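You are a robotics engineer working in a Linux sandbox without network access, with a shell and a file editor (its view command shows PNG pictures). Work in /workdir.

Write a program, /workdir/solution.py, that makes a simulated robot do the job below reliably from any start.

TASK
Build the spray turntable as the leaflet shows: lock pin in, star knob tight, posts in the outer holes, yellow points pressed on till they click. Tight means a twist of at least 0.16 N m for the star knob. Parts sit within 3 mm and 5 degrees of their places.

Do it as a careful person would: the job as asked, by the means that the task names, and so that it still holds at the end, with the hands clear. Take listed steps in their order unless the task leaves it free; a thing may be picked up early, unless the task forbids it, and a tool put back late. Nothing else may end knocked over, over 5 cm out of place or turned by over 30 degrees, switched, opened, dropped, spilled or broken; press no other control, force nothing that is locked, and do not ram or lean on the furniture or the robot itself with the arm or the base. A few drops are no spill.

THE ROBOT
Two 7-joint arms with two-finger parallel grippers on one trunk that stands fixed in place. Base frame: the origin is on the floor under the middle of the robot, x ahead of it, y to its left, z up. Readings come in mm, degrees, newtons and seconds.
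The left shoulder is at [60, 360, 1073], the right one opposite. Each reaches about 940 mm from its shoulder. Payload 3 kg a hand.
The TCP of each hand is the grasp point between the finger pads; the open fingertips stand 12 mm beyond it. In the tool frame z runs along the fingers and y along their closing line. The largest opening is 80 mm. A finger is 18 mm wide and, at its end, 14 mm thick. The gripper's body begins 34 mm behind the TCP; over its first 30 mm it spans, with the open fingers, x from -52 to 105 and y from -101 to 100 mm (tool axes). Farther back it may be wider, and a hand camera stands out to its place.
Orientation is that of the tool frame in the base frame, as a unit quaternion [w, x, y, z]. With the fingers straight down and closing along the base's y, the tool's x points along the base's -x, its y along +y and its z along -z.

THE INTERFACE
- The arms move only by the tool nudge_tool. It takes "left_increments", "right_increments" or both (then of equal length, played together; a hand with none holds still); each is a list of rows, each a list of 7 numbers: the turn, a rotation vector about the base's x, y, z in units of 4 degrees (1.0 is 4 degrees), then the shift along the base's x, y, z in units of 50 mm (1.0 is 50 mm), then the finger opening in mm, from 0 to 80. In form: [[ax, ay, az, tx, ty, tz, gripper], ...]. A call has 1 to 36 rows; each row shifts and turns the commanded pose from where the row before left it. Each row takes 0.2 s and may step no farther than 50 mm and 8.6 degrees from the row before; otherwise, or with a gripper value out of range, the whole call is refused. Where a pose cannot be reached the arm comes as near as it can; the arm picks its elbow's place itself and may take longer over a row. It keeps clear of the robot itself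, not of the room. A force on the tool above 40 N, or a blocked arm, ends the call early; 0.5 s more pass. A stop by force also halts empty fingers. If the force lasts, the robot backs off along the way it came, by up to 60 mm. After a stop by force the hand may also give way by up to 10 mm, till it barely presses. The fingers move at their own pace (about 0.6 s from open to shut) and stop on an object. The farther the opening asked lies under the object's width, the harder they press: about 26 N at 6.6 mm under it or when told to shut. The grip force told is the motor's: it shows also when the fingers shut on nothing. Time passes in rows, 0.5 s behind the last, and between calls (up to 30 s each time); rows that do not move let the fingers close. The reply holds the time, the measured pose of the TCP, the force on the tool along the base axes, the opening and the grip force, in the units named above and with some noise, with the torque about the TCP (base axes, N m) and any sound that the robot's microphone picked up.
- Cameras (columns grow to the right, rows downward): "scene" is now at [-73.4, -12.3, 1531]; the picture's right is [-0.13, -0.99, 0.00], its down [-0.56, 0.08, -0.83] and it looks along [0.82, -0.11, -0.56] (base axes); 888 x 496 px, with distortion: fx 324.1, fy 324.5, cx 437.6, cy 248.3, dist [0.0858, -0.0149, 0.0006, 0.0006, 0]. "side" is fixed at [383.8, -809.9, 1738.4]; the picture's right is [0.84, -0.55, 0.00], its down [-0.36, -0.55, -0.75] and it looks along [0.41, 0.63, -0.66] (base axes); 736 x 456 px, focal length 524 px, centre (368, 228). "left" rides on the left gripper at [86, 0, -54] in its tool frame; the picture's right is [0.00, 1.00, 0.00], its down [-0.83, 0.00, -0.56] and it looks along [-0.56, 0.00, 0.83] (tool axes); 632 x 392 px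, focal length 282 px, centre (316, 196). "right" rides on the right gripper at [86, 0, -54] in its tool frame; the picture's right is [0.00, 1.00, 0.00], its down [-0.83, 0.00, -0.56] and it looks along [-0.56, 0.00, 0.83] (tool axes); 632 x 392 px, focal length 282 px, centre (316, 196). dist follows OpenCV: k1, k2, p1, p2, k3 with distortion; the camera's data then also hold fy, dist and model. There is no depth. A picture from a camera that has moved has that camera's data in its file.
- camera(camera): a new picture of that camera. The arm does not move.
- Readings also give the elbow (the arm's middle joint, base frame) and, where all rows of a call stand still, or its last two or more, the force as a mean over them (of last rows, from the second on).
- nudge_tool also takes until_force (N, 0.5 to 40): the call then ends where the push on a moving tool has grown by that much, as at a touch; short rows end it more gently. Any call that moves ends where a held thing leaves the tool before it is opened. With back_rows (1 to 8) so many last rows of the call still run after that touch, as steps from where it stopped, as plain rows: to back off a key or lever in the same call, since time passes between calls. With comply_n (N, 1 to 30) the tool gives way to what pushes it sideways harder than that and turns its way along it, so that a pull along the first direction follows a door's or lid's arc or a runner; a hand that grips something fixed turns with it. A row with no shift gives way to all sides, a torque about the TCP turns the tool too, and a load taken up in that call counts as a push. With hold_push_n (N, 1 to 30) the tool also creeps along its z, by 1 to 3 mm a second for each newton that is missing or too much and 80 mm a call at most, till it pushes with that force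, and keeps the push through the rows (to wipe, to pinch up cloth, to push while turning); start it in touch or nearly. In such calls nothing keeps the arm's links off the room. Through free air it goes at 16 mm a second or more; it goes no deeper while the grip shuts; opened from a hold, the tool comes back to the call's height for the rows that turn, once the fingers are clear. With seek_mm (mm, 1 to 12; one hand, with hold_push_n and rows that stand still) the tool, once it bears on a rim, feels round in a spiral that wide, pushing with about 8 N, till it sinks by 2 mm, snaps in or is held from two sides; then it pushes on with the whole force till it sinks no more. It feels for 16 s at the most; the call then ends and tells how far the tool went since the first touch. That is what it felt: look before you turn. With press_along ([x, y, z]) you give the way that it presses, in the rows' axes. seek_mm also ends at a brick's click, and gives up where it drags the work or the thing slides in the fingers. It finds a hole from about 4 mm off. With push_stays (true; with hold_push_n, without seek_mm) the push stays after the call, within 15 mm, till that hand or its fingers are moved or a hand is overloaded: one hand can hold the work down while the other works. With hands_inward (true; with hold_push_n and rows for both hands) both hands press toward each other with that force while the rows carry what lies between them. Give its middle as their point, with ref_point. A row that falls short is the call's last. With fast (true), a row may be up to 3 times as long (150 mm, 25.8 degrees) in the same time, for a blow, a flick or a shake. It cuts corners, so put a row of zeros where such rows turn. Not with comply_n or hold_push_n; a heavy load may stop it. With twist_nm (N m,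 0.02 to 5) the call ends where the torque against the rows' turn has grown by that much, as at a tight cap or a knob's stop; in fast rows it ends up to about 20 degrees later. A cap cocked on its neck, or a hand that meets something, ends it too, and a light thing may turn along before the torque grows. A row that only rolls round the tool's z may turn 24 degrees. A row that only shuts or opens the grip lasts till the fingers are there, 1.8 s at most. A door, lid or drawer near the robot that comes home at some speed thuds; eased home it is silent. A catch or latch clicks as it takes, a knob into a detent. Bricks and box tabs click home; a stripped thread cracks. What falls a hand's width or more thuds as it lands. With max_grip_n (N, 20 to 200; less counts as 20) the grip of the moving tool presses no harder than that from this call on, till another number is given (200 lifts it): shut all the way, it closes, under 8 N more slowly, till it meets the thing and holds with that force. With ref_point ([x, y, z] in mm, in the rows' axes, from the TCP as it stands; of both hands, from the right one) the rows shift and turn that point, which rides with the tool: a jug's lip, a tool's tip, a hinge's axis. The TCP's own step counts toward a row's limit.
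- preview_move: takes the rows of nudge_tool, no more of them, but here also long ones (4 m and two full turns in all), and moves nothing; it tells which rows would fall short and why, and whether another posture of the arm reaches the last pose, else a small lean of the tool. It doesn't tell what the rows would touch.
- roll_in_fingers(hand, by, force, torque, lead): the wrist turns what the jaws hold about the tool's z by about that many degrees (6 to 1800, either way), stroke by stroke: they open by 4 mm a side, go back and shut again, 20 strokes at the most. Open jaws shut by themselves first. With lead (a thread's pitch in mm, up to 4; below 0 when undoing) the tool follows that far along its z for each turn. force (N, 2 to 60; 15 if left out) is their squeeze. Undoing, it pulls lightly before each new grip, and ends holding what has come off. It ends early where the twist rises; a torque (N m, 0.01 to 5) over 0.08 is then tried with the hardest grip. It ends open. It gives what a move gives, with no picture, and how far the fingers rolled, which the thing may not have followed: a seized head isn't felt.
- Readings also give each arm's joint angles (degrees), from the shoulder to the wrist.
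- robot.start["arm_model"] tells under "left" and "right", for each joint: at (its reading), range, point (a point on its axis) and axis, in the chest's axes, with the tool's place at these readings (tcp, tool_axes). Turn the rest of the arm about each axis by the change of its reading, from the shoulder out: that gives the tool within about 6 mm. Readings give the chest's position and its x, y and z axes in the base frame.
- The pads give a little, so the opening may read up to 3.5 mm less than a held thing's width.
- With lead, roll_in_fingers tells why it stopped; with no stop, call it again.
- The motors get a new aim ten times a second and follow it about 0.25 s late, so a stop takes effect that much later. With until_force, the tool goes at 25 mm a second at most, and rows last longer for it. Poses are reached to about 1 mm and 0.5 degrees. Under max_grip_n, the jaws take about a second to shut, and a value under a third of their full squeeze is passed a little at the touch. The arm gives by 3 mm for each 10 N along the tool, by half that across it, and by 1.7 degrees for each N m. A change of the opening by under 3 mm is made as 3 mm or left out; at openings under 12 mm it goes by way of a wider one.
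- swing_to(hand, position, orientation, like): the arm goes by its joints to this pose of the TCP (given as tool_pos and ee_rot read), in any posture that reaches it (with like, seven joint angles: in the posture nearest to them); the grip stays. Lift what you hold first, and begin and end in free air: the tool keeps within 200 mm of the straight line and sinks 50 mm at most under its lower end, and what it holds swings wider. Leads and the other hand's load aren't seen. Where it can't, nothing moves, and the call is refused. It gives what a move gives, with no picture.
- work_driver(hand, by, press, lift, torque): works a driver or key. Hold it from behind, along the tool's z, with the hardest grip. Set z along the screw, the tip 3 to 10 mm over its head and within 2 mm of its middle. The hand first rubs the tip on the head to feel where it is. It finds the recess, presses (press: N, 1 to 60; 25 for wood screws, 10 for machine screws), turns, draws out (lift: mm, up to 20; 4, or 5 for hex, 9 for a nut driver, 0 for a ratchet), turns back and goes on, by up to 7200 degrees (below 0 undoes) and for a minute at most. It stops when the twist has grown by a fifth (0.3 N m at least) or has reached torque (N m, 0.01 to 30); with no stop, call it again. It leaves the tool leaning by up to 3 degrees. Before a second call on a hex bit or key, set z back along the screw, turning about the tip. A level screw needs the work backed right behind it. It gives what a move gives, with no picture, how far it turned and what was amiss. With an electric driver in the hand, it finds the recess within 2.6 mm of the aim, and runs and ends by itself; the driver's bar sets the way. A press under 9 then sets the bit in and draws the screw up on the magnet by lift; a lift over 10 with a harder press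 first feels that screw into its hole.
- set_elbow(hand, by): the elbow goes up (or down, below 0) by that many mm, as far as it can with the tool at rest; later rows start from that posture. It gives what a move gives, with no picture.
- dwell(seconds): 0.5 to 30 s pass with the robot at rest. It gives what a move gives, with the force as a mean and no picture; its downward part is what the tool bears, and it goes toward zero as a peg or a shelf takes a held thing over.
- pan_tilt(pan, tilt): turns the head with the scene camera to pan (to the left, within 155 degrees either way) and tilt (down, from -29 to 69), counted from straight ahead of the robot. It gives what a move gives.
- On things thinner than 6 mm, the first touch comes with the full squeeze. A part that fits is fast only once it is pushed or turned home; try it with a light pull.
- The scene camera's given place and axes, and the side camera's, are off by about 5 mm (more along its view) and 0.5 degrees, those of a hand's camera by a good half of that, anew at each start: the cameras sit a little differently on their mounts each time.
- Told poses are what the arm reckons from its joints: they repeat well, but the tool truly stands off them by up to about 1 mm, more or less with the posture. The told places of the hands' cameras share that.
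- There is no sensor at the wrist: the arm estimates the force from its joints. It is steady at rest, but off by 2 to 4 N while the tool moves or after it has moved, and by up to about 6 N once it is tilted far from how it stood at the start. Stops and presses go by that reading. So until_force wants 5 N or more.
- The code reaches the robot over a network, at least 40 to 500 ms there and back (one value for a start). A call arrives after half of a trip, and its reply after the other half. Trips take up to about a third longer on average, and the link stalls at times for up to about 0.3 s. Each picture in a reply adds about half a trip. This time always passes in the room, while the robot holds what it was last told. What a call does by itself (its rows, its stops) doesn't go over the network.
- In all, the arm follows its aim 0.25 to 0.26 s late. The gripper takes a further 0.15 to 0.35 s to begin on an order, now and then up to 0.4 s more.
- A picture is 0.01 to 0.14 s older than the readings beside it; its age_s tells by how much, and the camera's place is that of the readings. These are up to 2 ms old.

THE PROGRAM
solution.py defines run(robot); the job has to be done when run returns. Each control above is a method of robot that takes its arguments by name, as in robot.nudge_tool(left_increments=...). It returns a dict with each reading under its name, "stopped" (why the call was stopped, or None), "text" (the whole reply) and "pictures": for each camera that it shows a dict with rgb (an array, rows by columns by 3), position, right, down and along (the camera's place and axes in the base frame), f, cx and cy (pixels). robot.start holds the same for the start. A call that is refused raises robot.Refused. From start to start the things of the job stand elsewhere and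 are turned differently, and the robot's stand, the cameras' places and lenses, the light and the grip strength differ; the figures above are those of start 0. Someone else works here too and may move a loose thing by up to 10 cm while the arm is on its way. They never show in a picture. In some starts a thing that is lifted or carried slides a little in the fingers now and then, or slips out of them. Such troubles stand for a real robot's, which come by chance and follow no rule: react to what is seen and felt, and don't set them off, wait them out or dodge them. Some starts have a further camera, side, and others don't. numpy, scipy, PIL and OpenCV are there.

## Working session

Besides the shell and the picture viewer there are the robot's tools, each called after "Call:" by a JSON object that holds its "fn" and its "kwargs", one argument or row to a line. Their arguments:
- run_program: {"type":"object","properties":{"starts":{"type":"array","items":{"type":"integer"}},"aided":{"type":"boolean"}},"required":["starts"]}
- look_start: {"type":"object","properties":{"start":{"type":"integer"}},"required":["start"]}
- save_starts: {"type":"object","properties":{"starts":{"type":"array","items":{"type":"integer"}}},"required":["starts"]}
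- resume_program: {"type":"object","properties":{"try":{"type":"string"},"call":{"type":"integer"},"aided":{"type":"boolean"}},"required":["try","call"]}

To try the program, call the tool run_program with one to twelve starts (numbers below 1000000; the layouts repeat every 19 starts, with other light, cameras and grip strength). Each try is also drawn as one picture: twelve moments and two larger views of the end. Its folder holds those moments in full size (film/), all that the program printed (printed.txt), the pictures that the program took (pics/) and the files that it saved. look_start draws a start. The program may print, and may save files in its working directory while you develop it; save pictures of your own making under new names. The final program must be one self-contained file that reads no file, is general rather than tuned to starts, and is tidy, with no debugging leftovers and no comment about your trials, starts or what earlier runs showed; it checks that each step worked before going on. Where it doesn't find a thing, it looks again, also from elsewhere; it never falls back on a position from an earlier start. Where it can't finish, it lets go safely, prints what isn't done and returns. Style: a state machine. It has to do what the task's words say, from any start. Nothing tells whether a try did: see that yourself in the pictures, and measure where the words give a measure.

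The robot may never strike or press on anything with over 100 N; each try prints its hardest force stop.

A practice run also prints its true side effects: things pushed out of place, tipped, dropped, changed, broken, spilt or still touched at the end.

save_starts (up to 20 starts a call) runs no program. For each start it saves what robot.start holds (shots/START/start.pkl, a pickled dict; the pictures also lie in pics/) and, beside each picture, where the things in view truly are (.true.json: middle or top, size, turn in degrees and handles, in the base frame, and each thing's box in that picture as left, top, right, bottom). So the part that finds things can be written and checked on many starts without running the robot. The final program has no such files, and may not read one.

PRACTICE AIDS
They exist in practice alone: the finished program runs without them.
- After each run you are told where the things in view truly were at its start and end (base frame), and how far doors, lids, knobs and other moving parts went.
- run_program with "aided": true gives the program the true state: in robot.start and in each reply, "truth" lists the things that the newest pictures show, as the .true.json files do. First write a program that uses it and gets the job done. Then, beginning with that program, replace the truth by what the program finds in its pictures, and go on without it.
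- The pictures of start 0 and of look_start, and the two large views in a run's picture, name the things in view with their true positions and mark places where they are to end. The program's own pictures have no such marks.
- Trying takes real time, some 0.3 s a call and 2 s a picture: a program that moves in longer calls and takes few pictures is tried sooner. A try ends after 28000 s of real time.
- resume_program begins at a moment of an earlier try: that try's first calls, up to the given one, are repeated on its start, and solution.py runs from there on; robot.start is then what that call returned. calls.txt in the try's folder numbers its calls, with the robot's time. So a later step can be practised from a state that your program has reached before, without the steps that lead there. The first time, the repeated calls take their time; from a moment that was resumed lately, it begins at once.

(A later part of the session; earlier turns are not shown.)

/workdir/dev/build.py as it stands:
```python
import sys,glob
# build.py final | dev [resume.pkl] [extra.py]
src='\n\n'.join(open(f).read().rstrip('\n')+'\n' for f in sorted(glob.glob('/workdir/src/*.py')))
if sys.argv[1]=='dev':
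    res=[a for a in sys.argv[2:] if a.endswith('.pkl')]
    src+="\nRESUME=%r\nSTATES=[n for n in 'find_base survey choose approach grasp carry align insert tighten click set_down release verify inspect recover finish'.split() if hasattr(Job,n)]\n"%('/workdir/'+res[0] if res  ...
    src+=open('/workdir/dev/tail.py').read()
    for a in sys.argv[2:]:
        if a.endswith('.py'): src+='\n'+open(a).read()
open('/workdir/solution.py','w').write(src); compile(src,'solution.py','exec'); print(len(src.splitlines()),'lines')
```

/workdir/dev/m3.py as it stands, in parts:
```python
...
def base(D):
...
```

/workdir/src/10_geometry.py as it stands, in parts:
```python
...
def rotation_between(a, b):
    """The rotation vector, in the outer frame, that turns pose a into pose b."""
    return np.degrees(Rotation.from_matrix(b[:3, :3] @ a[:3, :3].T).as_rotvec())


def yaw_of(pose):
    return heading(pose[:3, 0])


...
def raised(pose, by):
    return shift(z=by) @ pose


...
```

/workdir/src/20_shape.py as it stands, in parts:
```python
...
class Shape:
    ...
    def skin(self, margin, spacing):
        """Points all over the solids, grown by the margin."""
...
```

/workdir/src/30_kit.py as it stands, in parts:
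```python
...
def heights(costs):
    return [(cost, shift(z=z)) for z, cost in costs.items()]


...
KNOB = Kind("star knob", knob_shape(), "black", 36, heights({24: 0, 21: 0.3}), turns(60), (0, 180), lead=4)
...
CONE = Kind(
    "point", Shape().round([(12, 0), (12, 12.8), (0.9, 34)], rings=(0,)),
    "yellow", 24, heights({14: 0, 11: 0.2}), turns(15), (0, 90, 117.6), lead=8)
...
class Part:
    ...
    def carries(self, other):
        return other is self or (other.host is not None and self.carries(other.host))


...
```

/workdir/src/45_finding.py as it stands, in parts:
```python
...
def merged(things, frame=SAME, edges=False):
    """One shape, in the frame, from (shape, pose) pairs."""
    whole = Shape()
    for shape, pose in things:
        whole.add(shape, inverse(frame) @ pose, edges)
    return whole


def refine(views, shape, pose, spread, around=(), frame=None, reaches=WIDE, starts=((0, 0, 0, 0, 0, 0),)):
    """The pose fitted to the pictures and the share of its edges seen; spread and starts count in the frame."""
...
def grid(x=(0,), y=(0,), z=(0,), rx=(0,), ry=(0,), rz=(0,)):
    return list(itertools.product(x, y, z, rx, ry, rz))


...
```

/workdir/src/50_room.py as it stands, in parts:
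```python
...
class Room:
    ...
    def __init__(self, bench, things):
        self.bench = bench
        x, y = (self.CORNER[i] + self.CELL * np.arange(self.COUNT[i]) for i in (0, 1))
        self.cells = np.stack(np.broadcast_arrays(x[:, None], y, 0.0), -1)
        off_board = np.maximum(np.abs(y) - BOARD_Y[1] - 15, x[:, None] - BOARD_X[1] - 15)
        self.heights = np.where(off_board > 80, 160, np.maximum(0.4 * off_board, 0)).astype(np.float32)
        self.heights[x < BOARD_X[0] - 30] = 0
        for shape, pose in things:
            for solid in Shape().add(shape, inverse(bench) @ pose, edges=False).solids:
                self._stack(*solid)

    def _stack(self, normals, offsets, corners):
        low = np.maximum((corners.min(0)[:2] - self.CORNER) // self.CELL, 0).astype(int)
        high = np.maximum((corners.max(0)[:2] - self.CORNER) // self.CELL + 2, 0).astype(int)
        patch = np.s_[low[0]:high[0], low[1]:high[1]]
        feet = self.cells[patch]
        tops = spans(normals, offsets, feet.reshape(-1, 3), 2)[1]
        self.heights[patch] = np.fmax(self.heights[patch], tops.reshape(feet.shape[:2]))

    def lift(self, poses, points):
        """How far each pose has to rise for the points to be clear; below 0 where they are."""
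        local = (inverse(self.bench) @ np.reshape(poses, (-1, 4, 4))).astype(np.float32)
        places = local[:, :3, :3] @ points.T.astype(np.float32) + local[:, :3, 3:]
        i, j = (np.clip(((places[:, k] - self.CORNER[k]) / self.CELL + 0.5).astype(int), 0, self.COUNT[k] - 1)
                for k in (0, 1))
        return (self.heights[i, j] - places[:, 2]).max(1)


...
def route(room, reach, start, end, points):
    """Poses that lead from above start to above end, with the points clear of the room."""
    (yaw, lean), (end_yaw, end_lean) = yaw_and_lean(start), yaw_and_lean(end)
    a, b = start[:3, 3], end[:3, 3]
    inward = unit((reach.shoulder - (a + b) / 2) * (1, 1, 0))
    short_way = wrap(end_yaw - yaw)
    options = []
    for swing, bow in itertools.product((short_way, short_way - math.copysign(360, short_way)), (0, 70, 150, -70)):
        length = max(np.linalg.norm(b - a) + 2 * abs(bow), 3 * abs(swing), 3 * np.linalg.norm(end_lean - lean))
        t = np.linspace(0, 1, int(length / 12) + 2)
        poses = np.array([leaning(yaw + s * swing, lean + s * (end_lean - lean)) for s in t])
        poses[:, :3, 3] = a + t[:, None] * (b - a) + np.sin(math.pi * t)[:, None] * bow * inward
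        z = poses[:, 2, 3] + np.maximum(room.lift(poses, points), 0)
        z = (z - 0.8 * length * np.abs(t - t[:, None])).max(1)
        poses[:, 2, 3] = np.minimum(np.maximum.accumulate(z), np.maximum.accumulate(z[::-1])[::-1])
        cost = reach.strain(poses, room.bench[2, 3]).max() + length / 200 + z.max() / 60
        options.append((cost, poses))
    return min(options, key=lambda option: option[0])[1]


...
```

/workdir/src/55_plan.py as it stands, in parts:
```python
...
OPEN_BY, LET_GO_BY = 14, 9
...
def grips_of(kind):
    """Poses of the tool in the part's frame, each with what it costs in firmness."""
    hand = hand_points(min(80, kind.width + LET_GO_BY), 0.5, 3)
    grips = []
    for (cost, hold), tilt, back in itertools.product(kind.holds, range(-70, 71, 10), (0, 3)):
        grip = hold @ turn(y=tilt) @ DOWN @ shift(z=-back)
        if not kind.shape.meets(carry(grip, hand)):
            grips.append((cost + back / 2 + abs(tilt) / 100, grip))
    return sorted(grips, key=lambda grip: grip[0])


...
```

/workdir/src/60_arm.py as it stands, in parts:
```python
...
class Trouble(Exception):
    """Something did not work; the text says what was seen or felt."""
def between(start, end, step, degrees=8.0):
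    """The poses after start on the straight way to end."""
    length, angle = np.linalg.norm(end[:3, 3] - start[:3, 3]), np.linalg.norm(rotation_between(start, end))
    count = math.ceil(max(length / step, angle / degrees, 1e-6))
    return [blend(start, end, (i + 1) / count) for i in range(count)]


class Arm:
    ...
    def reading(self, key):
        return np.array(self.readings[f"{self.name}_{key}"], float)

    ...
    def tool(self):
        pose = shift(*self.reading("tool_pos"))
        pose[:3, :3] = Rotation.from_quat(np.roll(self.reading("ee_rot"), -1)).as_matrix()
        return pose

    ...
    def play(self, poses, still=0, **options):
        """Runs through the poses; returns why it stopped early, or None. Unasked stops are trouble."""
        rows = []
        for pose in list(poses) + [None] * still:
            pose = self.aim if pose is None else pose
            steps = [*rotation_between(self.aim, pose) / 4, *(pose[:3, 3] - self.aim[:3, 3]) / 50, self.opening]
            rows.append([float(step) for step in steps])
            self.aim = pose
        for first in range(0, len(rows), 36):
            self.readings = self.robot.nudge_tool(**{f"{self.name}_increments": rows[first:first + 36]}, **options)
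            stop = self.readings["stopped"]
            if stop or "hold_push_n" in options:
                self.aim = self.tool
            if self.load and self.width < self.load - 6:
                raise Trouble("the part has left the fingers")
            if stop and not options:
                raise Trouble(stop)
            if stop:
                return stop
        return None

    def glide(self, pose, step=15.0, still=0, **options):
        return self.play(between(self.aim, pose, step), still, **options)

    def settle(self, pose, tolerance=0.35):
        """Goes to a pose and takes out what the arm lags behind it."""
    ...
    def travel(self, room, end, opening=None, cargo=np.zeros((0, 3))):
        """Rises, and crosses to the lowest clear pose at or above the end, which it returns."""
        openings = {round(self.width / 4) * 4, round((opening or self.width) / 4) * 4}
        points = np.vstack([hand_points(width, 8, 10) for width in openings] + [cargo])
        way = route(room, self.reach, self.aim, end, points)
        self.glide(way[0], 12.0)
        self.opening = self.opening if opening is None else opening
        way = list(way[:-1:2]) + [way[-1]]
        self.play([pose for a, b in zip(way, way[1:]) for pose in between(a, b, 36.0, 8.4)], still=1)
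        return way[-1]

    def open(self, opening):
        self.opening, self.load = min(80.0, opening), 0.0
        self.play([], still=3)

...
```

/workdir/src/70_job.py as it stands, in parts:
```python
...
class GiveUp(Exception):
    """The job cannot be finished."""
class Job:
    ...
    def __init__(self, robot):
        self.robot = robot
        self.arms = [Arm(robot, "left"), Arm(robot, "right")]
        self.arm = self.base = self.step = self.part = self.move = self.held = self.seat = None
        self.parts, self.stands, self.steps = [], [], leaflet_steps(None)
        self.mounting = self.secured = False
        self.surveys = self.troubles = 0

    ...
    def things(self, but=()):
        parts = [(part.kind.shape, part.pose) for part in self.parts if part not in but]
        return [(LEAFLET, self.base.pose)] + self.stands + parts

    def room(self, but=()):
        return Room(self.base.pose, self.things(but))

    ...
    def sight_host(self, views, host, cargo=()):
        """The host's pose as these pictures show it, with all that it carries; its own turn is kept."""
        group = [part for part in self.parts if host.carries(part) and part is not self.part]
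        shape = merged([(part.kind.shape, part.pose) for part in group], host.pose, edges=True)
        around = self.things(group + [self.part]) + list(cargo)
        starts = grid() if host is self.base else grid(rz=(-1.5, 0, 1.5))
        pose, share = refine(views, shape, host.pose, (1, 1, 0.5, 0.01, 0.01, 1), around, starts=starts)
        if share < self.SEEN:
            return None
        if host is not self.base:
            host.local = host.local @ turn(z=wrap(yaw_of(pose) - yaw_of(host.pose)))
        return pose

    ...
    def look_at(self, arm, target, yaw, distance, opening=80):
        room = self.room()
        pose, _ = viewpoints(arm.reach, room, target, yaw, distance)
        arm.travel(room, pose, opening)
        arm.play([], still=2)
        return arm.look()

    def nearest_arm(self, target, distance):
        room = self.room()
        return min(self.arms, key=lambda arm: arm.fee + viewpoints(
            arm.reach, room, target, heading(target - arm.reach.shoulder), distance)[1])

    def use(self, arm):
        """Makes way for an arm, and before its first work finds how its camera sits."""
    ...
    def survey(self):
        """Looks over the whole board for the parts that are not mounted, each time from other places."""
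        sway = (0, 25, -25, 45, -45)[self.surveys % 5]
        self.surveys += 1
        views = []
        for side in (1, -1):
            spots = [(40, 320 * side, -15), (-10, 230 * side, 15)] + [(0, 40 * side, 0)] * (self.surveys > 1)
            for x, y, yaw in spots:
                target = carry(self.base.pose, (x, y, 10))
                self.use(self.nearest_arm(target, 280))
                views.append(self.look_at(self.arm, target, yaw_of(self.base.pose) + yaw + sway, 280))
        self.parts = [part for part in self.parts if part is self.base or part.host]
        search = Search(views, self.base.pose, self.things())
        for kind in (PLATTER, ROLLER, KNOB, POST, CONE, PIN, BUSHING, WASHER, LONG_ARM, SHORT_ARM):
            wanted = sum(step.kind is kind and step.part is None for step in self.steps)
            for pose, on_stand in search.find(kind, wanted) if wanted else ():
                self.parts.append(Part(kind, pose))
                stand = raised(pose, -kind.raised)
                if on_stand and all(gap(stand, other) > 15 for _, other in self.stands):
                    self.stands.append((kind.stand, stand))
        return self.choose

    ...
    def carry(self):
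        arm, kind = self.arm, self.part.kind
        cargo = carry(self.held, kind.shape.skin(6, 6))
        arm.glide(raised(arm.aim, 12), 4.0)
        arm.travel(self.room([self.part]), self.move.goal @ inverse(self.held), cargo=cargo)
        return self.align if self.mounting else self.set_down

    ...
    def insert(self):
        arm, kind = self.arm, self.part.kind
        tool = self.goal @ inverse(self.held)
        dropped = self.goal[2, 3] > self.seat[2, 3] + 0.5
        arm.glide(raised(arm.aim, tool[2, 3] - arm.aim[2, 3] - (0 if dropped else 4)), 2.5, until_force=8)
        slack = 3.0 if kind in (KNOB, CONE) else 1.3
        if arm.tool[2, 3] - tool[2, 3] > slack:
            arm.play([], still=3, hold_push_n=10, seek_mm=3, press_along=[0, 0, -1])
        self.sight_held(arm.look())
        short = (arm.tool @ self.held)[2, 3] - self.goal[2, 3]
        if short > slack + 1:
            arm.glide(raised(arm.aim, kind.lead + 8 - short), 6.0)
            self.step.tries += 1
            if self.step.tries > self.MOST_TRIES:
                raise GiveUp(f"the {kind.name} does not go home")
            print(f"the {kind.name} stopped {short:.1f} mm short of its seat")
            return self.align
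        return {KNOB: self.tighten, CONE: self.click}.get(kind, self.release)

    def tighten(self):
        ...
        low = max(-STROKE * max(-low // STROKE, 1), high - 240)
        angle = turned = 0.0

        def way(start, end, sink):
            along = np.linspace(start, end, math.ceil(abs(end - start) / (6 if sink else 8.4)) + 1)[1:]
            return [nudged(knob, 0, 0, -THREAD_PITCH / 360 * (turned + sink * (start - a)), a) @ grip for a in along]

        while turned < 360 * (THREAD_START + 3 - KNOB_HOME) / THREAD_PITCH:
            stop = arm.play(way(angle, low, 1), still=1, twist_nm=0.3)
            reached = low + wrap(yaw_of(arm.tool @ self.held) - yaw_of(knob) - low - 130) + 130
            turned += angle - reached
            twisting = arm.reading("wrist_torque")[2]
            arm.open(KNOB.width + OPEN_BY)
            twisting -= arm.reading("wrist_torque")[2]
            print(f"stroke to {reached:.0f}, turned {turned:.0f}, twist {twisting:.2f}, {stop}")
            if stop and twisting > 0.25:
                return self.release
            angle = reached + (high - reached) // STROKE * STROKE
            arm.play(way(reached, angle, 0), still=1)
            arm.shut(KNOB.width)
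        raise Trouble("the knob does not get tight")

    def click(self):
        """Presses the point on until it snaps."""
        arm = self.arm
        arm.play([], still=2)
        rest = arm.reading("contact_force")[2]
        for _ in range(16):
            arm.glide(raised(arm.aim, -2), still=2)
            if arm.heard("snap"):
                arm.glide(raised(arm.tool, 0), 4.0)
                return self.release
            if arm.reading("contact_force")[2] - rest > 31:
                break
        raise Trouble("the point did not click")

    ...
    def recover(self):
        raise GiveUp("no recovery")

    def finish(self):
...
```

View /workdir/runs/011_start1/film.png

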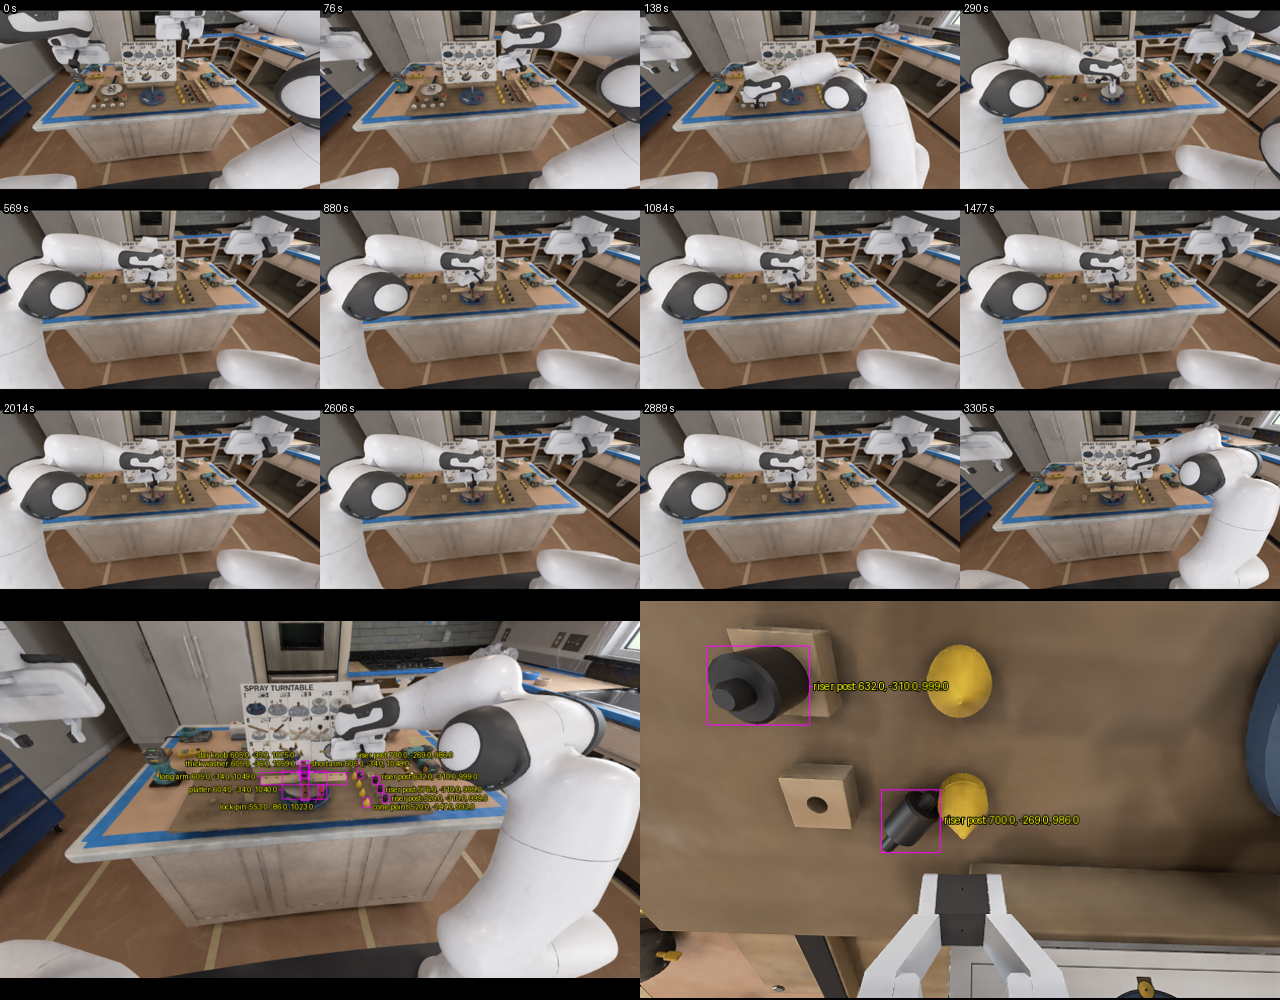

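```bash
cd /workdir && cp -r src src_v1 && python3 - <<'E'
def edit(p, pairs):
    s=open(p).read()
    for a,b in pairs:
        assert s.count(a)==1,(p,a,s.count(a))
        s=s.replace(a,b)
    open(p,'w').write(s)

edit('src/50_room.py',[
('''                self._stack(*solid)
''','''                self._stack(*solid)
        self.padded = cv2.dilate(self.heights, np.ones((7, 7)))
'''),
('''    def lift(self, poses, points):
        """How far each pose has to rise for the points to be clear; below 0 where they are."""''',
'''    def lift(self, poses, points, padded=False):
        """How far each pose has to rise for the points to be clear; below 0 where they are."""'''),
('''        return (self.heights[i, j] - places[:, 2]).max(1)''','''        return ((self.padded if padded else self.heights)[i, j] - places[:, 2]).max(1)'''),
('np.maximum(room.lift(poses, points), 0)','np.maximum(room.lift(poses, points, padded=True), 0)'),
])
edit('src/60_arm.py',[
('''        rows = []
        for pose in list(poses) + [None] * still:
            pose = self.aim if pose is None else pose
            steps = [*rotation_between(self.aim, pose) / 4, *(pose[:3, 3] - self.aim[:3, 3]) / 50, self.opening]
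            rows.append([float(step) for step in steps])
            self.aim = pose
        for first in range(0, len(rows), 36):
            self.readings = self.robot.nudge_tool(**{f"{self.name}_increments": rows[first:first + 36]}, **options)
            stop = self.readings["stopped"]
            if stop or "hold_push_n" in options:
                self.aim = self.tool
            if self.load and self.width < self.load - 6:
                raise Trouble("the part has left the fingers")
''','''        poses = [self.aim, *poses]
        poses += poses[-1:] * still
        for first in range(0, len(poses) - 1, 36):
            some = poses[first:first + 37]
            rows = [np.r_[rotation_between(a, b) / 4, (b - a)[:3, 3] / 50, self.opening].tolist()
                    for a, b in zip(some, some[1:])]
            self.readings = self.robot.nudge_tool(**{f"{self.name}_increments": rows}, **options)
            stop = self.readings["stopped"]
            self.aim = self.tool if stop or "hold_push_n" in options else some[-1]
            if self.load and (self.width < self.load - 6 or "left the tool" in (stop or "")):
                self.load = 0.0
                raise Trouble("the part has left the fingers")
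'''),
('''        self.play([pose for a, b in zip(way, way[1:]) for pose in between(a, b, 36.0, 8.4)], still=1)
        return way[-1]
''','''        self.play([pose for a, b in zip(way, way[1:]) for pose in between(a, b, 36.0, 8.4)], still=1)
        if np.linalg.norm((self.tool - self.aim)[:3, 3]) > 4:
            self.settle(way[-1], 2.0)
'''),
('''        """Rises, and crosses to the lowest clear pose at or above the end, which it returns."""''','''        """Rises, and crosses to the lowest clear pose at or above the end."""'''),
])
edit('src/55_plan.py',[
('range(-70, 71, 10), (0, 3)):','range(-70, 71, 10), (0, 3, 6, 9)):'),
])
edit('src/70_job.py',[
('''        """The host's pose as these pictures show it, with all that it carries; its own turn is kept."""
        group = [part for part in self.parts if host.carries(part) and part is not self.part]
        shape = merged([(part.kind.shape, part.pose) for part in group], host.pose, edges=True)
        around = self.things(group + [self.part]) + list(cargo)
        starts = grid() if host is self.base else grid(rz=(-1.5, 0, 1.5))
        pose, share = refine(views, shape, host.pose, (1, 1, 0.5, 0.01, 0.01, 1), around, starts=starts)
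''','''        """The host's pose as these pictures show it, or None; its own turn is kept."""
        around = self.things([host, self.part]) + list(cargo)
        starts = grid() if host is self.base else grid(rz=(-1.5, 0, 1.5))
        pose, share = refine(views, host.kind.shape, host.pose, (1, 1, 0.1, 0.01, 0.01, 1), around, starts=starts)
'''),
('''        cargo = carry(self.held, kind.shape.skin(6, 6))
''','''        cargo = carry(self.held, kind.shape.skin(10, 6))
'''),
('''        arm.glide(raised(arm.aim, tool[2, 3] - arm.aim[2, 3] - (0 if dropped else 4)), 2.5, until_force=8)
        slack = 3.0 if kind in (KNOB, CONE) else 1.3
        if arm.tool[2, 3] - tool[2, 3] > slack:
            arm.play([], still=3, hold_push_n=10, seek_mm=3, press_along=[0, 0, -1])
''','''        slack = 3.0 if kind in (KNOB, CONE) else 1.5
        for force, beyond in ((9, 3), (14, 5)):
            arm.glide(raised(arm.aim, tool[2, 3] - arm.aim[2, 3] - beyond * (not dropped)), 2.5, until_force=force)
            if arm.tool[2, 3] - tool[2, 3] < slack:
                break
        else:
            arm.play([], still=3, hold_push_n=10, seek_mm=3, press_along=[0, 0, -1])
'''),
('''            turned += angle - reached
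            twisting = arm.reading("wrist_torque")[2]
            arm.open(KNOB.width + OPEN_BY)
            twisting -= arm.reading("wrist_torque")[2]
''','''            turned += angle - reached
            loaded = arm.reading("wrist_torque")[2]
            arm.open(KNOB.width + OPEN_BY)
            twisting = arm.reading("wrist_torque")[2] - loaded
'''),
('''            if stop and twisting > 0.25:
''','''            if stop and angle - reached < 25 and twisting > 0.28:
'''),
('still=1, twist_nm=0.3)','still=1, twist_nm=0.35)'),
('''        raise GiveUp("no recovery")
''','''        arm = self.arm
        if arm.load:
            raise GiveUp("no recovery")
        self.spot = arm.tool[:3, 3]
        arm.open(max(arm.width, 30) + 6)
        arm.glide(raised(arm.aim, 40), 6.0)
        return self.survey
'''),
('''        self.parts = [part for part in self.parts if part is self.base or part.host]
''','''        if self.spot is not None:
            target = np.r_[self.spot[:2], self.base.pose[2, 3] + 10]
            self.use(self.nearest_arm(target, 230))
            views += [self.look_at(self.arm, target, yaw_of(self.base.pose) + yaw + sway, 230) for yaw in (-45, 45)]
        self.parts = [part for part in self.parts if part is self.base or part.host]
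'''),
('self.move = self.held = self.seat = None','self.move = self.held = self.seat = self.spot = None'),
])
E
python3 dev/build.py dev
```

```text
1601 lines
```

Call:
{"fn": "run_program", "kwargs": {
  "starts": [1,0,2,11],
  "aided": true
}}

```text
start 1: the program ran to its end; ended at 947 s after 625 calls; force stops 0; side effects: none; picture: runs/012_start1/film.png
truly, at the start (base frame, mm): nylon roller middle [525.0, 350.0, 990.0], turned -89.0 degrees; nylon roller middle [525.0, 292.0, 990.0], turned -89.0 degrees; nylon roller middle [525.0, 234.0, 990.0], turned -89.0 degrees; nylon roller middle [525.0, 176.0, 990.0], turned -89.0 degrees; bronze bushing middle [595.0, 350.0, 996.0], turned -90.0 degrees; platter middle [730.0, 280.0, 994.0], turned -90.0 degrees; long arm middle [655.0, -430.0, 985.0], turned 0.0 degrees; short arm middle [620.0, -370.0, 985.0], turned 0.0 degrees; thick washer middle [595.0, 292.0, 985.0], turned -90.0 degrees; lock pin middle [595.0, 165.0, 1000.0], turned -90.0 degrees; riser post middle [520.0, -310.0, 999.0], turned -90.0 degrees; riser post middle [576.0, -310.0, 999.0], turned -90.0 degrees; riser post middle [632.0, -310.0, 999.0], turned -90.0 degrees; riser post middle [688.0, -310.0, 999.0], turned -90.0 degrees; star knob middle [595.0, 227.0, 989.0], turned -90.0 degrees; cone point middle [520.0, -247.0, 993.0], turned -90.0 degrees
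truly, at the end (base frame, mm): nylon roller middle [667.0, -35.0, 1008.0], turned -86.0 degrees; nylon roller middle [605.0, -97.0, 1008.0], turned 0.0 degrees; nylon roller middle [543.0, -35.0, 1008.0], turned 90.0 degrees; nylon roller middle [605.0, 26.0, 1008.0], turned 0.0 degrees; bronze bushing middle [605.0, -35.0, 1012.0], turned -120.0 degrees; platter middle [605.0, -35.0, 1040.0], turned -90.0 degrees; long arm middle [605.0, -36.0, 1049.0], turned 90.0 degrees; short arm middle [605.0, -36.0, 1049.0], turned 0.0 degrees; thick washer middle [605.0, -35.0, 1060.0], turned -124.0 degrees; lock pin middle [553.0, -87.0, 1023.0], turned -90.0 degrees; riser post middle [520.0, -311.0, 999.0], turned -91.0 degrees; riser post middle [576.0, -311.0, 999.0], turned -93.0 degrees; riser post middle [632.0, -310.0, 999.0], turned -94.0 degrees; riser post middle [688.0, -310.0, 999.0], turned -100.0 degrees; star knob middle [598.0, 154.0, 1020.0], turned -82.0 degrees; cone point middle [520.0, -247.0, 993.0], turned -90.0 degrees
 17.  ] lean 0 err [168.11  -0.99   0.02] tilt 0
    base [604.82 -35.15 976.02] yaw -0.08 left [ 0.13  2.1   4.01  0.28  0.   -0.01] right [-0.68  2.62 -1.33 -0.03  0.01  0.12]
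[513 t776 c0.0] choose 
      pic 517
      pic 521
      pic 525
      pic 531
      pic 535
      pic 541
      pic 545
      pic 549
[549 t829 c5.7] survey 
    base [-0.  -0.  50.7] lean 0 err ?
    point [ -83.5  -211.51   17.  ] lean 0 err [1.03 0.45 0.02] tilt 0
    point [ -28.43 -212.7    17.  ] lean 0 err [56.1  -0.81  0.02] tilt 0
    point [  27.99 -212.7    17.  ] lean 0 err [112.52  -0.9    0.02] tilt 0
    point [  83.8  -212.84   17.  ] lean 0 err [168.33  -1.11   0.02] tilt 0
    base [604.82 -35.15 976.02] yaw -0.08 left [ 0.13  2.1   4.01  0.28  0.   -0.01] right [-0.68  2.62 -1.33 -0.03  0.01  0.12]
[549 t829 c0.0] choose 
      pic 553
      pic 557
      pic 561
      pic 567
      pic 571
      pic 577
      pic 583
      pic 587
[587 t884 c6.3] survey 
    base [-0.  -0.  50.7] lean 0 err ?
    post [  85.14 -275.01   23.  ] lean 0 err [ 1.58 -0.28  0.01] tilt 0
    post [ 211.07 -508.84    9.85] lean 90 err [ 127.2  -234.28  -13.14] tilt 0
    point [ -84.81 -213.38   17.  ] lean 0 err [-0.28 -1.42  0.02] tilt 0
    point [ -29.07 -212.71   17.  ] lean 0 err [55.46 -0.82  0.02] tilt 0
    point [  28.31 -212.31   17.  ] lean 0 err [112.84  -0.5    0.02] tilt 0
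    point [  83.6  -212.72   17.  ] lean 0 err [168.13  -0.99   0.02] tilt 0
    base [604.82 -35.15 976.02] yaw -0.08 left [ 0.13  2.1   4.01  0.28  0.   -0.01] right [-0.68  2.62 -1.33 -0.03  0.01  0.12]
[587 t884 c0.0] choose 
      pic 591
      pic 595
      pic 599
      pic 605
      pic 609
      pic 615
      pic 619
      pic 623
[623 t937 c5.8] survey 
    base [-0.  -0.  50.7] lean 0 err ?
    point [ -83.8  -211.04   17.  ] lean 0 err [0.73 0.93 0.02] tilt 0
    point [ -27.44 -210.83   17.  ] lean 0 err [57.1   1.05  0.02] tilt 0
    point [  28.03 -212.4    17.  ] lean 0 err [112.56  -0.6    0.02] tilt 0
    point [  84.08 -212.52   17.  ] lean 0 err [168.61  -0.79   0.02] tilt 0
    base [604.82 -35.15 976.02] yaw -0.08 left [ 0.13  2.1   4.01  0.28  0.   -0.01] right [-0.68  2.62 -1.33 -0.03  0.01  0.12]
giving up: star knob tight did not work in 6 tries
[625 t946 c0.1] finish 
not done: star knob tight; post 1 in its outer hole; post 2 in its outer hole; post 3 in its outer hole; post 4 in its outer hole; point 1 clicked on; point 2 clicked on; point 3 clicked on; point 4 clicked on

start 0: the program ran to its end; ended at 877 s after 483 calls; force stops 0; side effects: none; picture: runs/012_start0/film.png
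truly, at the start (base frame, mm): nylon roller middle [675.0, 300.0, 990.0], turned -89.0 degrees; nylon roller middle [675.0, 242.0, 990.0], turned -89.0 degrees; nylon roller middle [675.0, 184.0, 990.0], turned -89.0 degrees; nylon roller middle [675.0, 126.0, 990.0], turned -89.0 degrees; bronze bushing middle [745.0, 300.0, 996.0], turned -90.0 degrees; platter middle [880.0, 230.0, 994.0], turned -90.0 degrees; long arm middle [805.0, -480.0, 985.0], turned 0.0 degrees; short arm middle [770.0, -420.0, 985.0], turned 0.0 degrees; thick washer middle [745.0, 242.0, 985.0], turned -90.0 degrees; lock pin middle [745.0, 115.0, 1000.0], turned -90.0 degrees; riser post middle [670.0, -360.0, 999.0], turned -90.0 degrees; riser post middle [726.0, -360.0, 999.0], turned -90.0 degrees; riser post middle [782.0, -360.0, 999.0], turned -90.0 degrees; riser post middle [838.0, -360.0, 999.0], turned -90.0 degrees; star knob middle [745.0, 177.0, 989.0], turned -90.0 degrees; cone point middle [670.0, -297.0, 993.0], turned -90.0 degrees
truly, at the end (base frame, mm): nylon roller middle [755.0, -23.0, 1008.0], turned 0.0 degrees; nylon roller middle [693.0, -85.0, 1008.0], turned 90.0 degrees; nylon roller middle [755.0, -147.0, 1008.0], turned 145.0 degrees; nylon roller middle [817.0, -85.0, 1008.0], turned 90.0 degrees; bronze bushing middle [755.0, -85.0, 1012.0], turned -121.0 degrees; platter middle [755.0, -85.0, 1040.0], turned -90.0 degrees; long arm middle [753.0, -176.0, 1042.0], turned 89.0 degrees; short arm middle [770.0, -420.0, 985.0], turned 0.0 degrees; thick washer middle [745.0, 242.0, 985.0], turned -90.0 degrees; lock pin middle [703.0, -136.0, 1023.0], turned -121.0 degrees; riser post middle [670.0, -360.0, 999.0], turned -90.0 degrees; riser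 post middle [726.0, -360.0, 999.0], turned -90.0 degrees; riser post middle [782.0, -360.0, 999.0], turned -90.0 degrees; riser post middle [838.0, -360.0, 999.0], turned -90.0 degrees; star knob middle [745.0, 177.0, 989.0], turned -90.0 degrees; cone point middle [670.0, -297.0, 993.0], turned -90.0 degrees
0.71] tilt 0
    point [ -84.61 -212.77   17.  ] lean 0 err [ 0.83 -0.83  0.33] tilt 0
    point [ -31.24 -212.16   17.  ] lean 0 err [54.2  -0.15  0.32] tilt 0
    point [  83.58 -211.89   17.  ] lean 0 err [169.01   0.26   0.32] tilt 0
    point [  28.79 -212.64   17.  ] lean 0 err [114.23  -0.55   0.32] tilt 0
    washer [ -9.38 326.7    9.  ] lean 0 err [ 0.39 -0.26  0.31] tilt 0
    short arm [  16.14 -335.73    9.  ] lean 0 err [ 1.73 -0.66  0.33] tilt 0
    base [755.17 -84.95 976.32] yaw 0.07 left [ 0.46 -0.17  4.35 -0.11 -0.2   0.24] right [-1.16 -0.72 -1.67 -0.52  0.26 -0.03]
[407 t730 c0.0] choose 
      pic 413
      pic 417
      pic 423
      pic 427
      pic 431
      pic 435
      pic 439
      pic 443
[443 t796 c8.3] survey 
    base [ 0.  -0.  50.7] lean 0 err ?
    star knob [ -9.77 262.51  13.4 ] lean 0 err [0.08 0.55 0.71] tilt 0
    point [ -31.46 -211.24   17.  ] lean 0 err [53.97  0.77  0.32] tilt 0
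    point [ -84.76 -212.6    17.  ] lean 0 err [ 0.68 -0.66  0.33] tilt 0
    point [  84.27 -211.7    17.  ] lean 0 err [169.7    0.46   0.32] tilt 0
    point [  29.34 -212.23   17.  ] lean 0 err [114.77  -0.15   0.32] tilt 0
    short arm [  15.81 -334.87    9.  ] lean 0 err [1.39 0.2  0.32] tilt 0
    base [755.17 -84.95 976.32] yaw 0.07 left [ 0.46 -0.17  4.35 -0.11 -0.2   0.24] right [-1.16 -0.72 -1.67 -0.52  0.26 -0.03]
[443 t796 c0.0] choose 
      pic 449
      pic 453
      pic 459
      pic 463
      pic 467
      pic 471
      pic 475
      pic 481
[481 t864 c8.0] survey 
    base [ 0.  -0.  50.7] lean 0 err ?
    star knob [ -9.86 263.91  13.4 ] lean 0 err [-0.01  1.95  0.71] tilt 0
    point [ -84.96 -211.14   17.  ] lean 0 err [0.48 0.8  0.33] tilt 0
    point [ -31.58 -210.83   17.  ] lean 0 err [53.86  1.18  0.32] tilt 0
    point [  84.02 -211.72   17.  ] lean 0 err [169.46   0.43   0.32] tilt 0
    point [  29.05 -211.71   17.  ] lean 0 err [114.49   0.37   0.32] tilt 0
    short arm [  23.34 -334.34    9.  ] lean 0 err [8.93 0.74 0.32] tilt 0
    base [755.17 -84.95 976.32] yaw 0.07 left [ 0.46 -0.17  4.35 -0.11 -0.2   0.24] right [-1.16 -0.72 -1.67 -0.52  0.26 -0.03]
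giving up: long arm in the hub did not work in 6 tries
[483 t876 c0.1] finish 
not done: long arm in the hub; short arm in the hub; washer on the spindle; star knob tight; post 1 in its outer hole; post 2 in its outer hole; post 3 in its outer hole; post 4 in its outer hole; point 1 clicked on; point 2 clicked on; point 3 clicked on; point 4 clicked on

start 2: the program ran to its end; ended at 437 s after 223 calls; force stops 0; side effects: tt long is still touched; picture: runs/012_start2/film.png
truly, at the start (base frame, mm): nylon roller middle [513.0, -230.0, 990.0], turned -134.0 degrees; nylon roller middle [472.0, -271.0, 990.0], turned -134.0 degrees; nylon roller middle [431.0, -312.0, 990.0], turned -134.0 degrees; nylon roller middle [390.0, -353.0, 990.0], turned -134.0 degrees; bronze bushing middle [562.0, -279.0, 996.0], turned -135.0 degrees; platter middle [608.0, -424.0, 994.0], turned -135.0 degrees; long arm middle [53.0, -873.0, 985.0], turned -45.0 degrees; short arm middle [71.0, -806.0, 985.0], turned -45.0 degrees; thick washer middle [521.0, -320.0, 985.0], turned -135.0 degrees; lock pin middle [431.0, -410.0, 1000.0], turned -135.0 degrees; riser post middle [42.0, -693.0, 999.0], turned -135.0 degrees; riser post middle [82.0, -733.0, 999.0], turned -135.0 degrees; riser post middle [122.0, -772.0, 999.0], turned -135.0 degrees; riser post middle [161.0, -812.0, 999.0], turned -135.0 degrees; star knob middle [475.0, -366.0, 989.0], turned -135.0 degrees; cone point middle [87.0, -648.0, 993.0], turned -135.0 degrees
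truly, at the end (base frame, mm): nylon roller middle [254.0, -602.0, 1008.0], turned -44.0 degrees; nylon roller middle [341.0, -514.0, 1008.0], turned -45.0 degrees; nylon roller middle [340.0, -603.0, 1008.0], turned 45.0 degrees; nylon roller middle [253.0, -515.0, 1008.0], turned -135.0 degrees; bronze bushing middle [297.0, -558.0, 1012.0], turned 159.0 degrees; platter middle [298.0, -559.0, 1040.0], turned -135.0 degrees; long arm middle [299.0, -415.0, 1348.0], turned -12.0 degrees; short arm middle [71.0, -806.0, 985.0], turned -45.0 degrees; thick washer middle [521.0, -320.0, 985.0], turned -135.0 degrees; lock pin middle [223.0, -558.0, 1023.0], turned -166.0 degrees; riser post middle [42.0, -693.0, 999.0], turned -135.0 degrees; riser post middle [82.0, -733.0, 999.0], turned -135.0 degrees; riser post middle [122.0, -772.0, 999.0], turned -135.0 degrees; riser post middle [161.0, -812.0, 999.0], turned -135.0 degrees; star knob middle [475.0, -366.0, 989.0], turned -135.0 degrees; cone point middle [87.0, -648.0, 993.0], turned -135.0 degrees
4  1.01  0.01] seat [-0.77  0.33 -0.05] at [-0.47 -0.22 -0.56] q [-23. -52. -25. 161. -18.  80.  13.]
[201 t382 c0.0] release 
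      pic 202
      sight_host q0.63 d [-0.69  0.41 -0.05] r [-0.   -0.   -0.15]
      verify q0.75 d [-0.05 -0.    1.  ] r [ 0.38  0.14 -0.  ]
lock pin in: off by 1.0 mm, 0.4 degrees, share 0.75
[202 t382 c0.1] verify 
[202 t382 c0.2] choose == long arm in the hub: right cost 0.8 grip [42.  0. 17.] yaw -45 lean 0 -> yaw 46 lean 0 mounting True
      pic 205
      approach q0.42 d [-0.34  1.21  0.  ] r [-0.   -0.    0.16]
[205 t390 c0.4] approach err [ 42.4  -41.48   1.3 ] tilt 0
[210 t400 c0.0] grasp w 23.7 gf 43 q [-26.  23. -62. 115.  24.  57. -56.]
[213 t409 c0.1] carry 
      pic 214
      sight_held q0.48 d [-0.18  0.02 -0.04] r [ 0.05 -0.05 -0.03]
      sight_held q0.49 d [4.16 4.51 0.03] r [ 0.03 -0.03 -0.03]
      sight_host q0.48 d [ 1.15 -0.    0.58] r [ 0.   -0.   -1.01]
[215 t412 c0.4] align inhand [ 0.13  0.12 -0.02 -0.   -0.07  0.03] seat [ 1.15 -0.    0.58]
      #216 ['until_force'] ["stopped in row 5 (right hand): the force on the tool changed by as much as was asked; the commanded pose now lies on the row's line, as far along as the tool got"] [328.6, -528.0, 1091.1] [1.5, -2.8, 1.0]
      #217 ['until_force'] ["stopped in row 12 (right hand): the force on the tool changed by as much as was asked; the commanded pose now lies on the row's line, as far along as the tool got"] [329.5, -527.8, 1071.2] [1.7, -1.1, 1.1]
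      #218 ['hold_push_n', 'seek_mm', 'press_along'] ['the right tool went since the first touch: [7.2, 4.3, -4.7]'] [336.7, -523.4, 1066.6] [2.9, 6.2, 7.4]
      pic 219
      sight_held q0.09 d [ 0.28  0.27 -0.06] r [ 0.27 -0.27 -0.12]
      sight_held q0.15 d [5.82 5.93 0.58] r [ 7.88 -8.2   0.69]
the long arm stopped 8.2 mm short of its seat
[220 t431 c0.4] insert inhand [ 0.13  0.12 -0.02 -0.   -0.07  0.03] seat [ 1.15 -0.    0.58] at [ 6.82  3.13 38.33] q [  2. -49. -28. 152. -21.  74. -55.]
      pic 221
      sight_held q0.09 d [0.05 0.06 0.13] r [-0.09  0.1  -0.05]
      sight_held q0.13 d [-2.17 -1.85  5.27] r [ 0.71 -0.71 -0.06]
align: the long arm is not seen in the fingers
giving up: no recovery
[223 t437 c0.1] finish 
not done: long arm in the hub; short arm in the hub; washer on the spindle; star knob tight; post 1 in its outer hole; post 2 in its outer hole; post 3 in its outer hole; post 4 in its outer hole; point 1 clicked on; point 2 clicked on; point 3 clicked on; point 4 clicked on

start 11: the program ran to its end; ended at 147 s after 85 calls; force stops 0; side effects: tt roller3 is still touched; picture: runs/012_start11/film.png
truly, at the start (base frame, mm): nylon roller middle [675.0, 350.0, 990.0], turned -89.0 degrees; nylon roller middle [675.0, 292.0, 990.0], turned -89.0 degrees; nylon roller middle [675.0, 234.0, 990.0], turned -89.0 degrees; nylon roller middle [675.0, 176.0, 990.0], turned -89.0 degrees; bronze bushing middle [745.0, 350.0, 996.0], turned -90.0 degrees; platter middle [880.0, 280.0, 994.0], turned -90.0 degrees; long arm middle [805.0, -430.0, 985.0], turned 0.0 degrees; short arm middle [770.0, -370.0, 985.0], turned 0.0 degrees; thick washer middle [745.0, 292.0, 985.0], turned -90.0 degrees; lock pin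 middle [745.0, 165.0, 1000.0], turned -90.0 degrees; riser post middle [670.0, -310.0, 999.0], turned -90.0 degrees; riser post middle [726.0, -310.0, 999.0], turned -90.0 degrees; riser post middle [782.0, -310.0, 999.0], turned -90.0 degrees; riser post middle [838.0, -310.0, 999.0], turned -90.0 degrees; star knob middle [745.0, 227.0, 989.0], turned -90.0 degrees; cone point middle [670.0, -247.0, 993.0], turned -90.0 degrees
truly, at the end (base frame, mm): nylon roller middle [675.0, 350.0, 990.0], turned -89.0 degrees; nylon roller middle [675.0, 292.0, 990.0], turned -89.0 degrees; nylon roller middle [675.0, 234.0, 990.0], turned -89.0 degrees; nylon roller middle [388.0, -432.0, 1302.0], turned -169.0 degrees; bronze bushing middle [745.0, 350.0, 996.0], turned -90.0 degrees; platter middle [880.0, 280.0, 994.0], turned -90.0 degrees; long arm middle [805.0, -430.0, 985.0], turned 0.0 degrees; short arm middle [770.0, -370.0, 985.0], turned 0.0 degrees; thick washer middle [745.0, 292.0, 985.0], turned -90.0 degrees; lock pin middle [745.0, 165.0, 1000.0], turned -90.0 degrees; riser post middle [670.0, -310.0, 999.0], turned -90.0 degrees; riser post middle [726.0, -310.0, 999.0], turned -90.0 degrees; riser post middle [782.0, -310.0, 999.0], turned -90.0 degrees; riser post middle [838.0, -310.0, 999.0], turned -90.0 degrees; star knob middle [745.0, 227.0, 989.0], turned -90.0 degrees; cone point middle [670.0, -247.0, 993.0], turned -90.0 degrees
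8. 43.]
[67 t113 c0.1] carry 
      pic 68
      sight_held q0.67 d [-0.17 -0.23  0.71] r [0.   0.07 0.05]
      sight_held q0.73 d [-0.79 -0.38  1.01] r [-0.01 -0.45  0.42]
      sight_host q0.47 d [-1.41  0.96  0.2 ] r [-0.   -0.   -0.23]
[69 t115 c0.3] align inhand [ 0.02  0.02 -0.76 -0.    0.08 -0.02] seat [-1.41  0.71  0.2 ]
      #70 ['until_force'] ["stopped in row 7 (right hand): the force on the tool changed by as much as was asked; the commanded pose now lies on the row's line, as far along as the tool got"] [814.8, -38.8, 1040.5] [-1.9, 1.0, 1.1]
      #71 ['until_force'] ["stopped in row 6 (right hand): the force on the tool changed by as much as was asked; the commanded pose now lies on the row's line, as far along as the tool got"] [815.3, -38.7, 1040.2] [-1.9, 0.1, 0.9]
      #72 ['hold_push_n', 'seek_mm', 'press_along'] ['the right tool went since the first touch: [2.5, 0.9, -8.3]', 'stopped in row 3 (right hand): it sank and bears again, or is held from two sides; the commanded pose is now the measured one'] [817.3, -38.1, 1032.1] [-2.5, -1.2, 0.6]
      pic 73
      sight_held q0.38 d [-0.07 -0.19  0.09] r [0.01 0.33 0.12]
      sight_held q0.52 d [-2.83 -0.68  1.91] r [ 0.94 17.53  6.39]
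the roller stopped 15.3 mm short of its seat
[74 t130 c0.3] insert inhand [-1.23 -0.09 -2.41  0.05 18.77  0.09] seat [-1.41  0.71  0.2 ] at [ 0.53 -0.24 31.23] q [18. 46.  5. 60. 12. 57. 20.]
      pic 75
      sight_held q0.48 d [ 0.12 -0.05 -0.08] r [-0.01 -0.14 -0.06]
      sight_held q0.56 d [ 1.78  0.28 -1.21] r [-0.53 -8.62 -3.33]
      sight_host q0.49 d [-1.47  1.08  0.27] r [ 0.    0.   -0.32]
      pic 81
      sight_held q0.45 d [ 0.09  0.06 -0.03] r [0.   0.11 0.06]
      sight_held q0.52 d [ 0.77 -0.21  0.42] r [0.   9.11 3.4 ]
      sight_host q0.55 d [-1.88  0.91  0.12] r [ 0.    0.   -0.32]
      pic 83
      sight_held q0.26 d [0.04 0.23 0.13] r [ 0.01 -0.25 -0.1 ]
      sight_held q0.30 d [-1.45  0.35  0.3 ] r [ 0.06 -1.41 -0.55]
align: the roller is not seen in the fingers
giving up: no recovery
[85 t147 c0.1] finish 
not done: roller 1 in its fork; roller 2 in its fork; roller 3 in its fork; roller 4 in its fork; bushing on the spindle; platter on the bushing; lock pin in; long arm in the hub; short arm in the hub; washer on the spindle; star knob tight; post 1 in its outer hole; post 2 in its outer hole; post 3 in its outer hole; post 4 in its outer hole; point 1 clicked on; point 2 clicked on; point 3 clicked on; point 4 clicked on
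```

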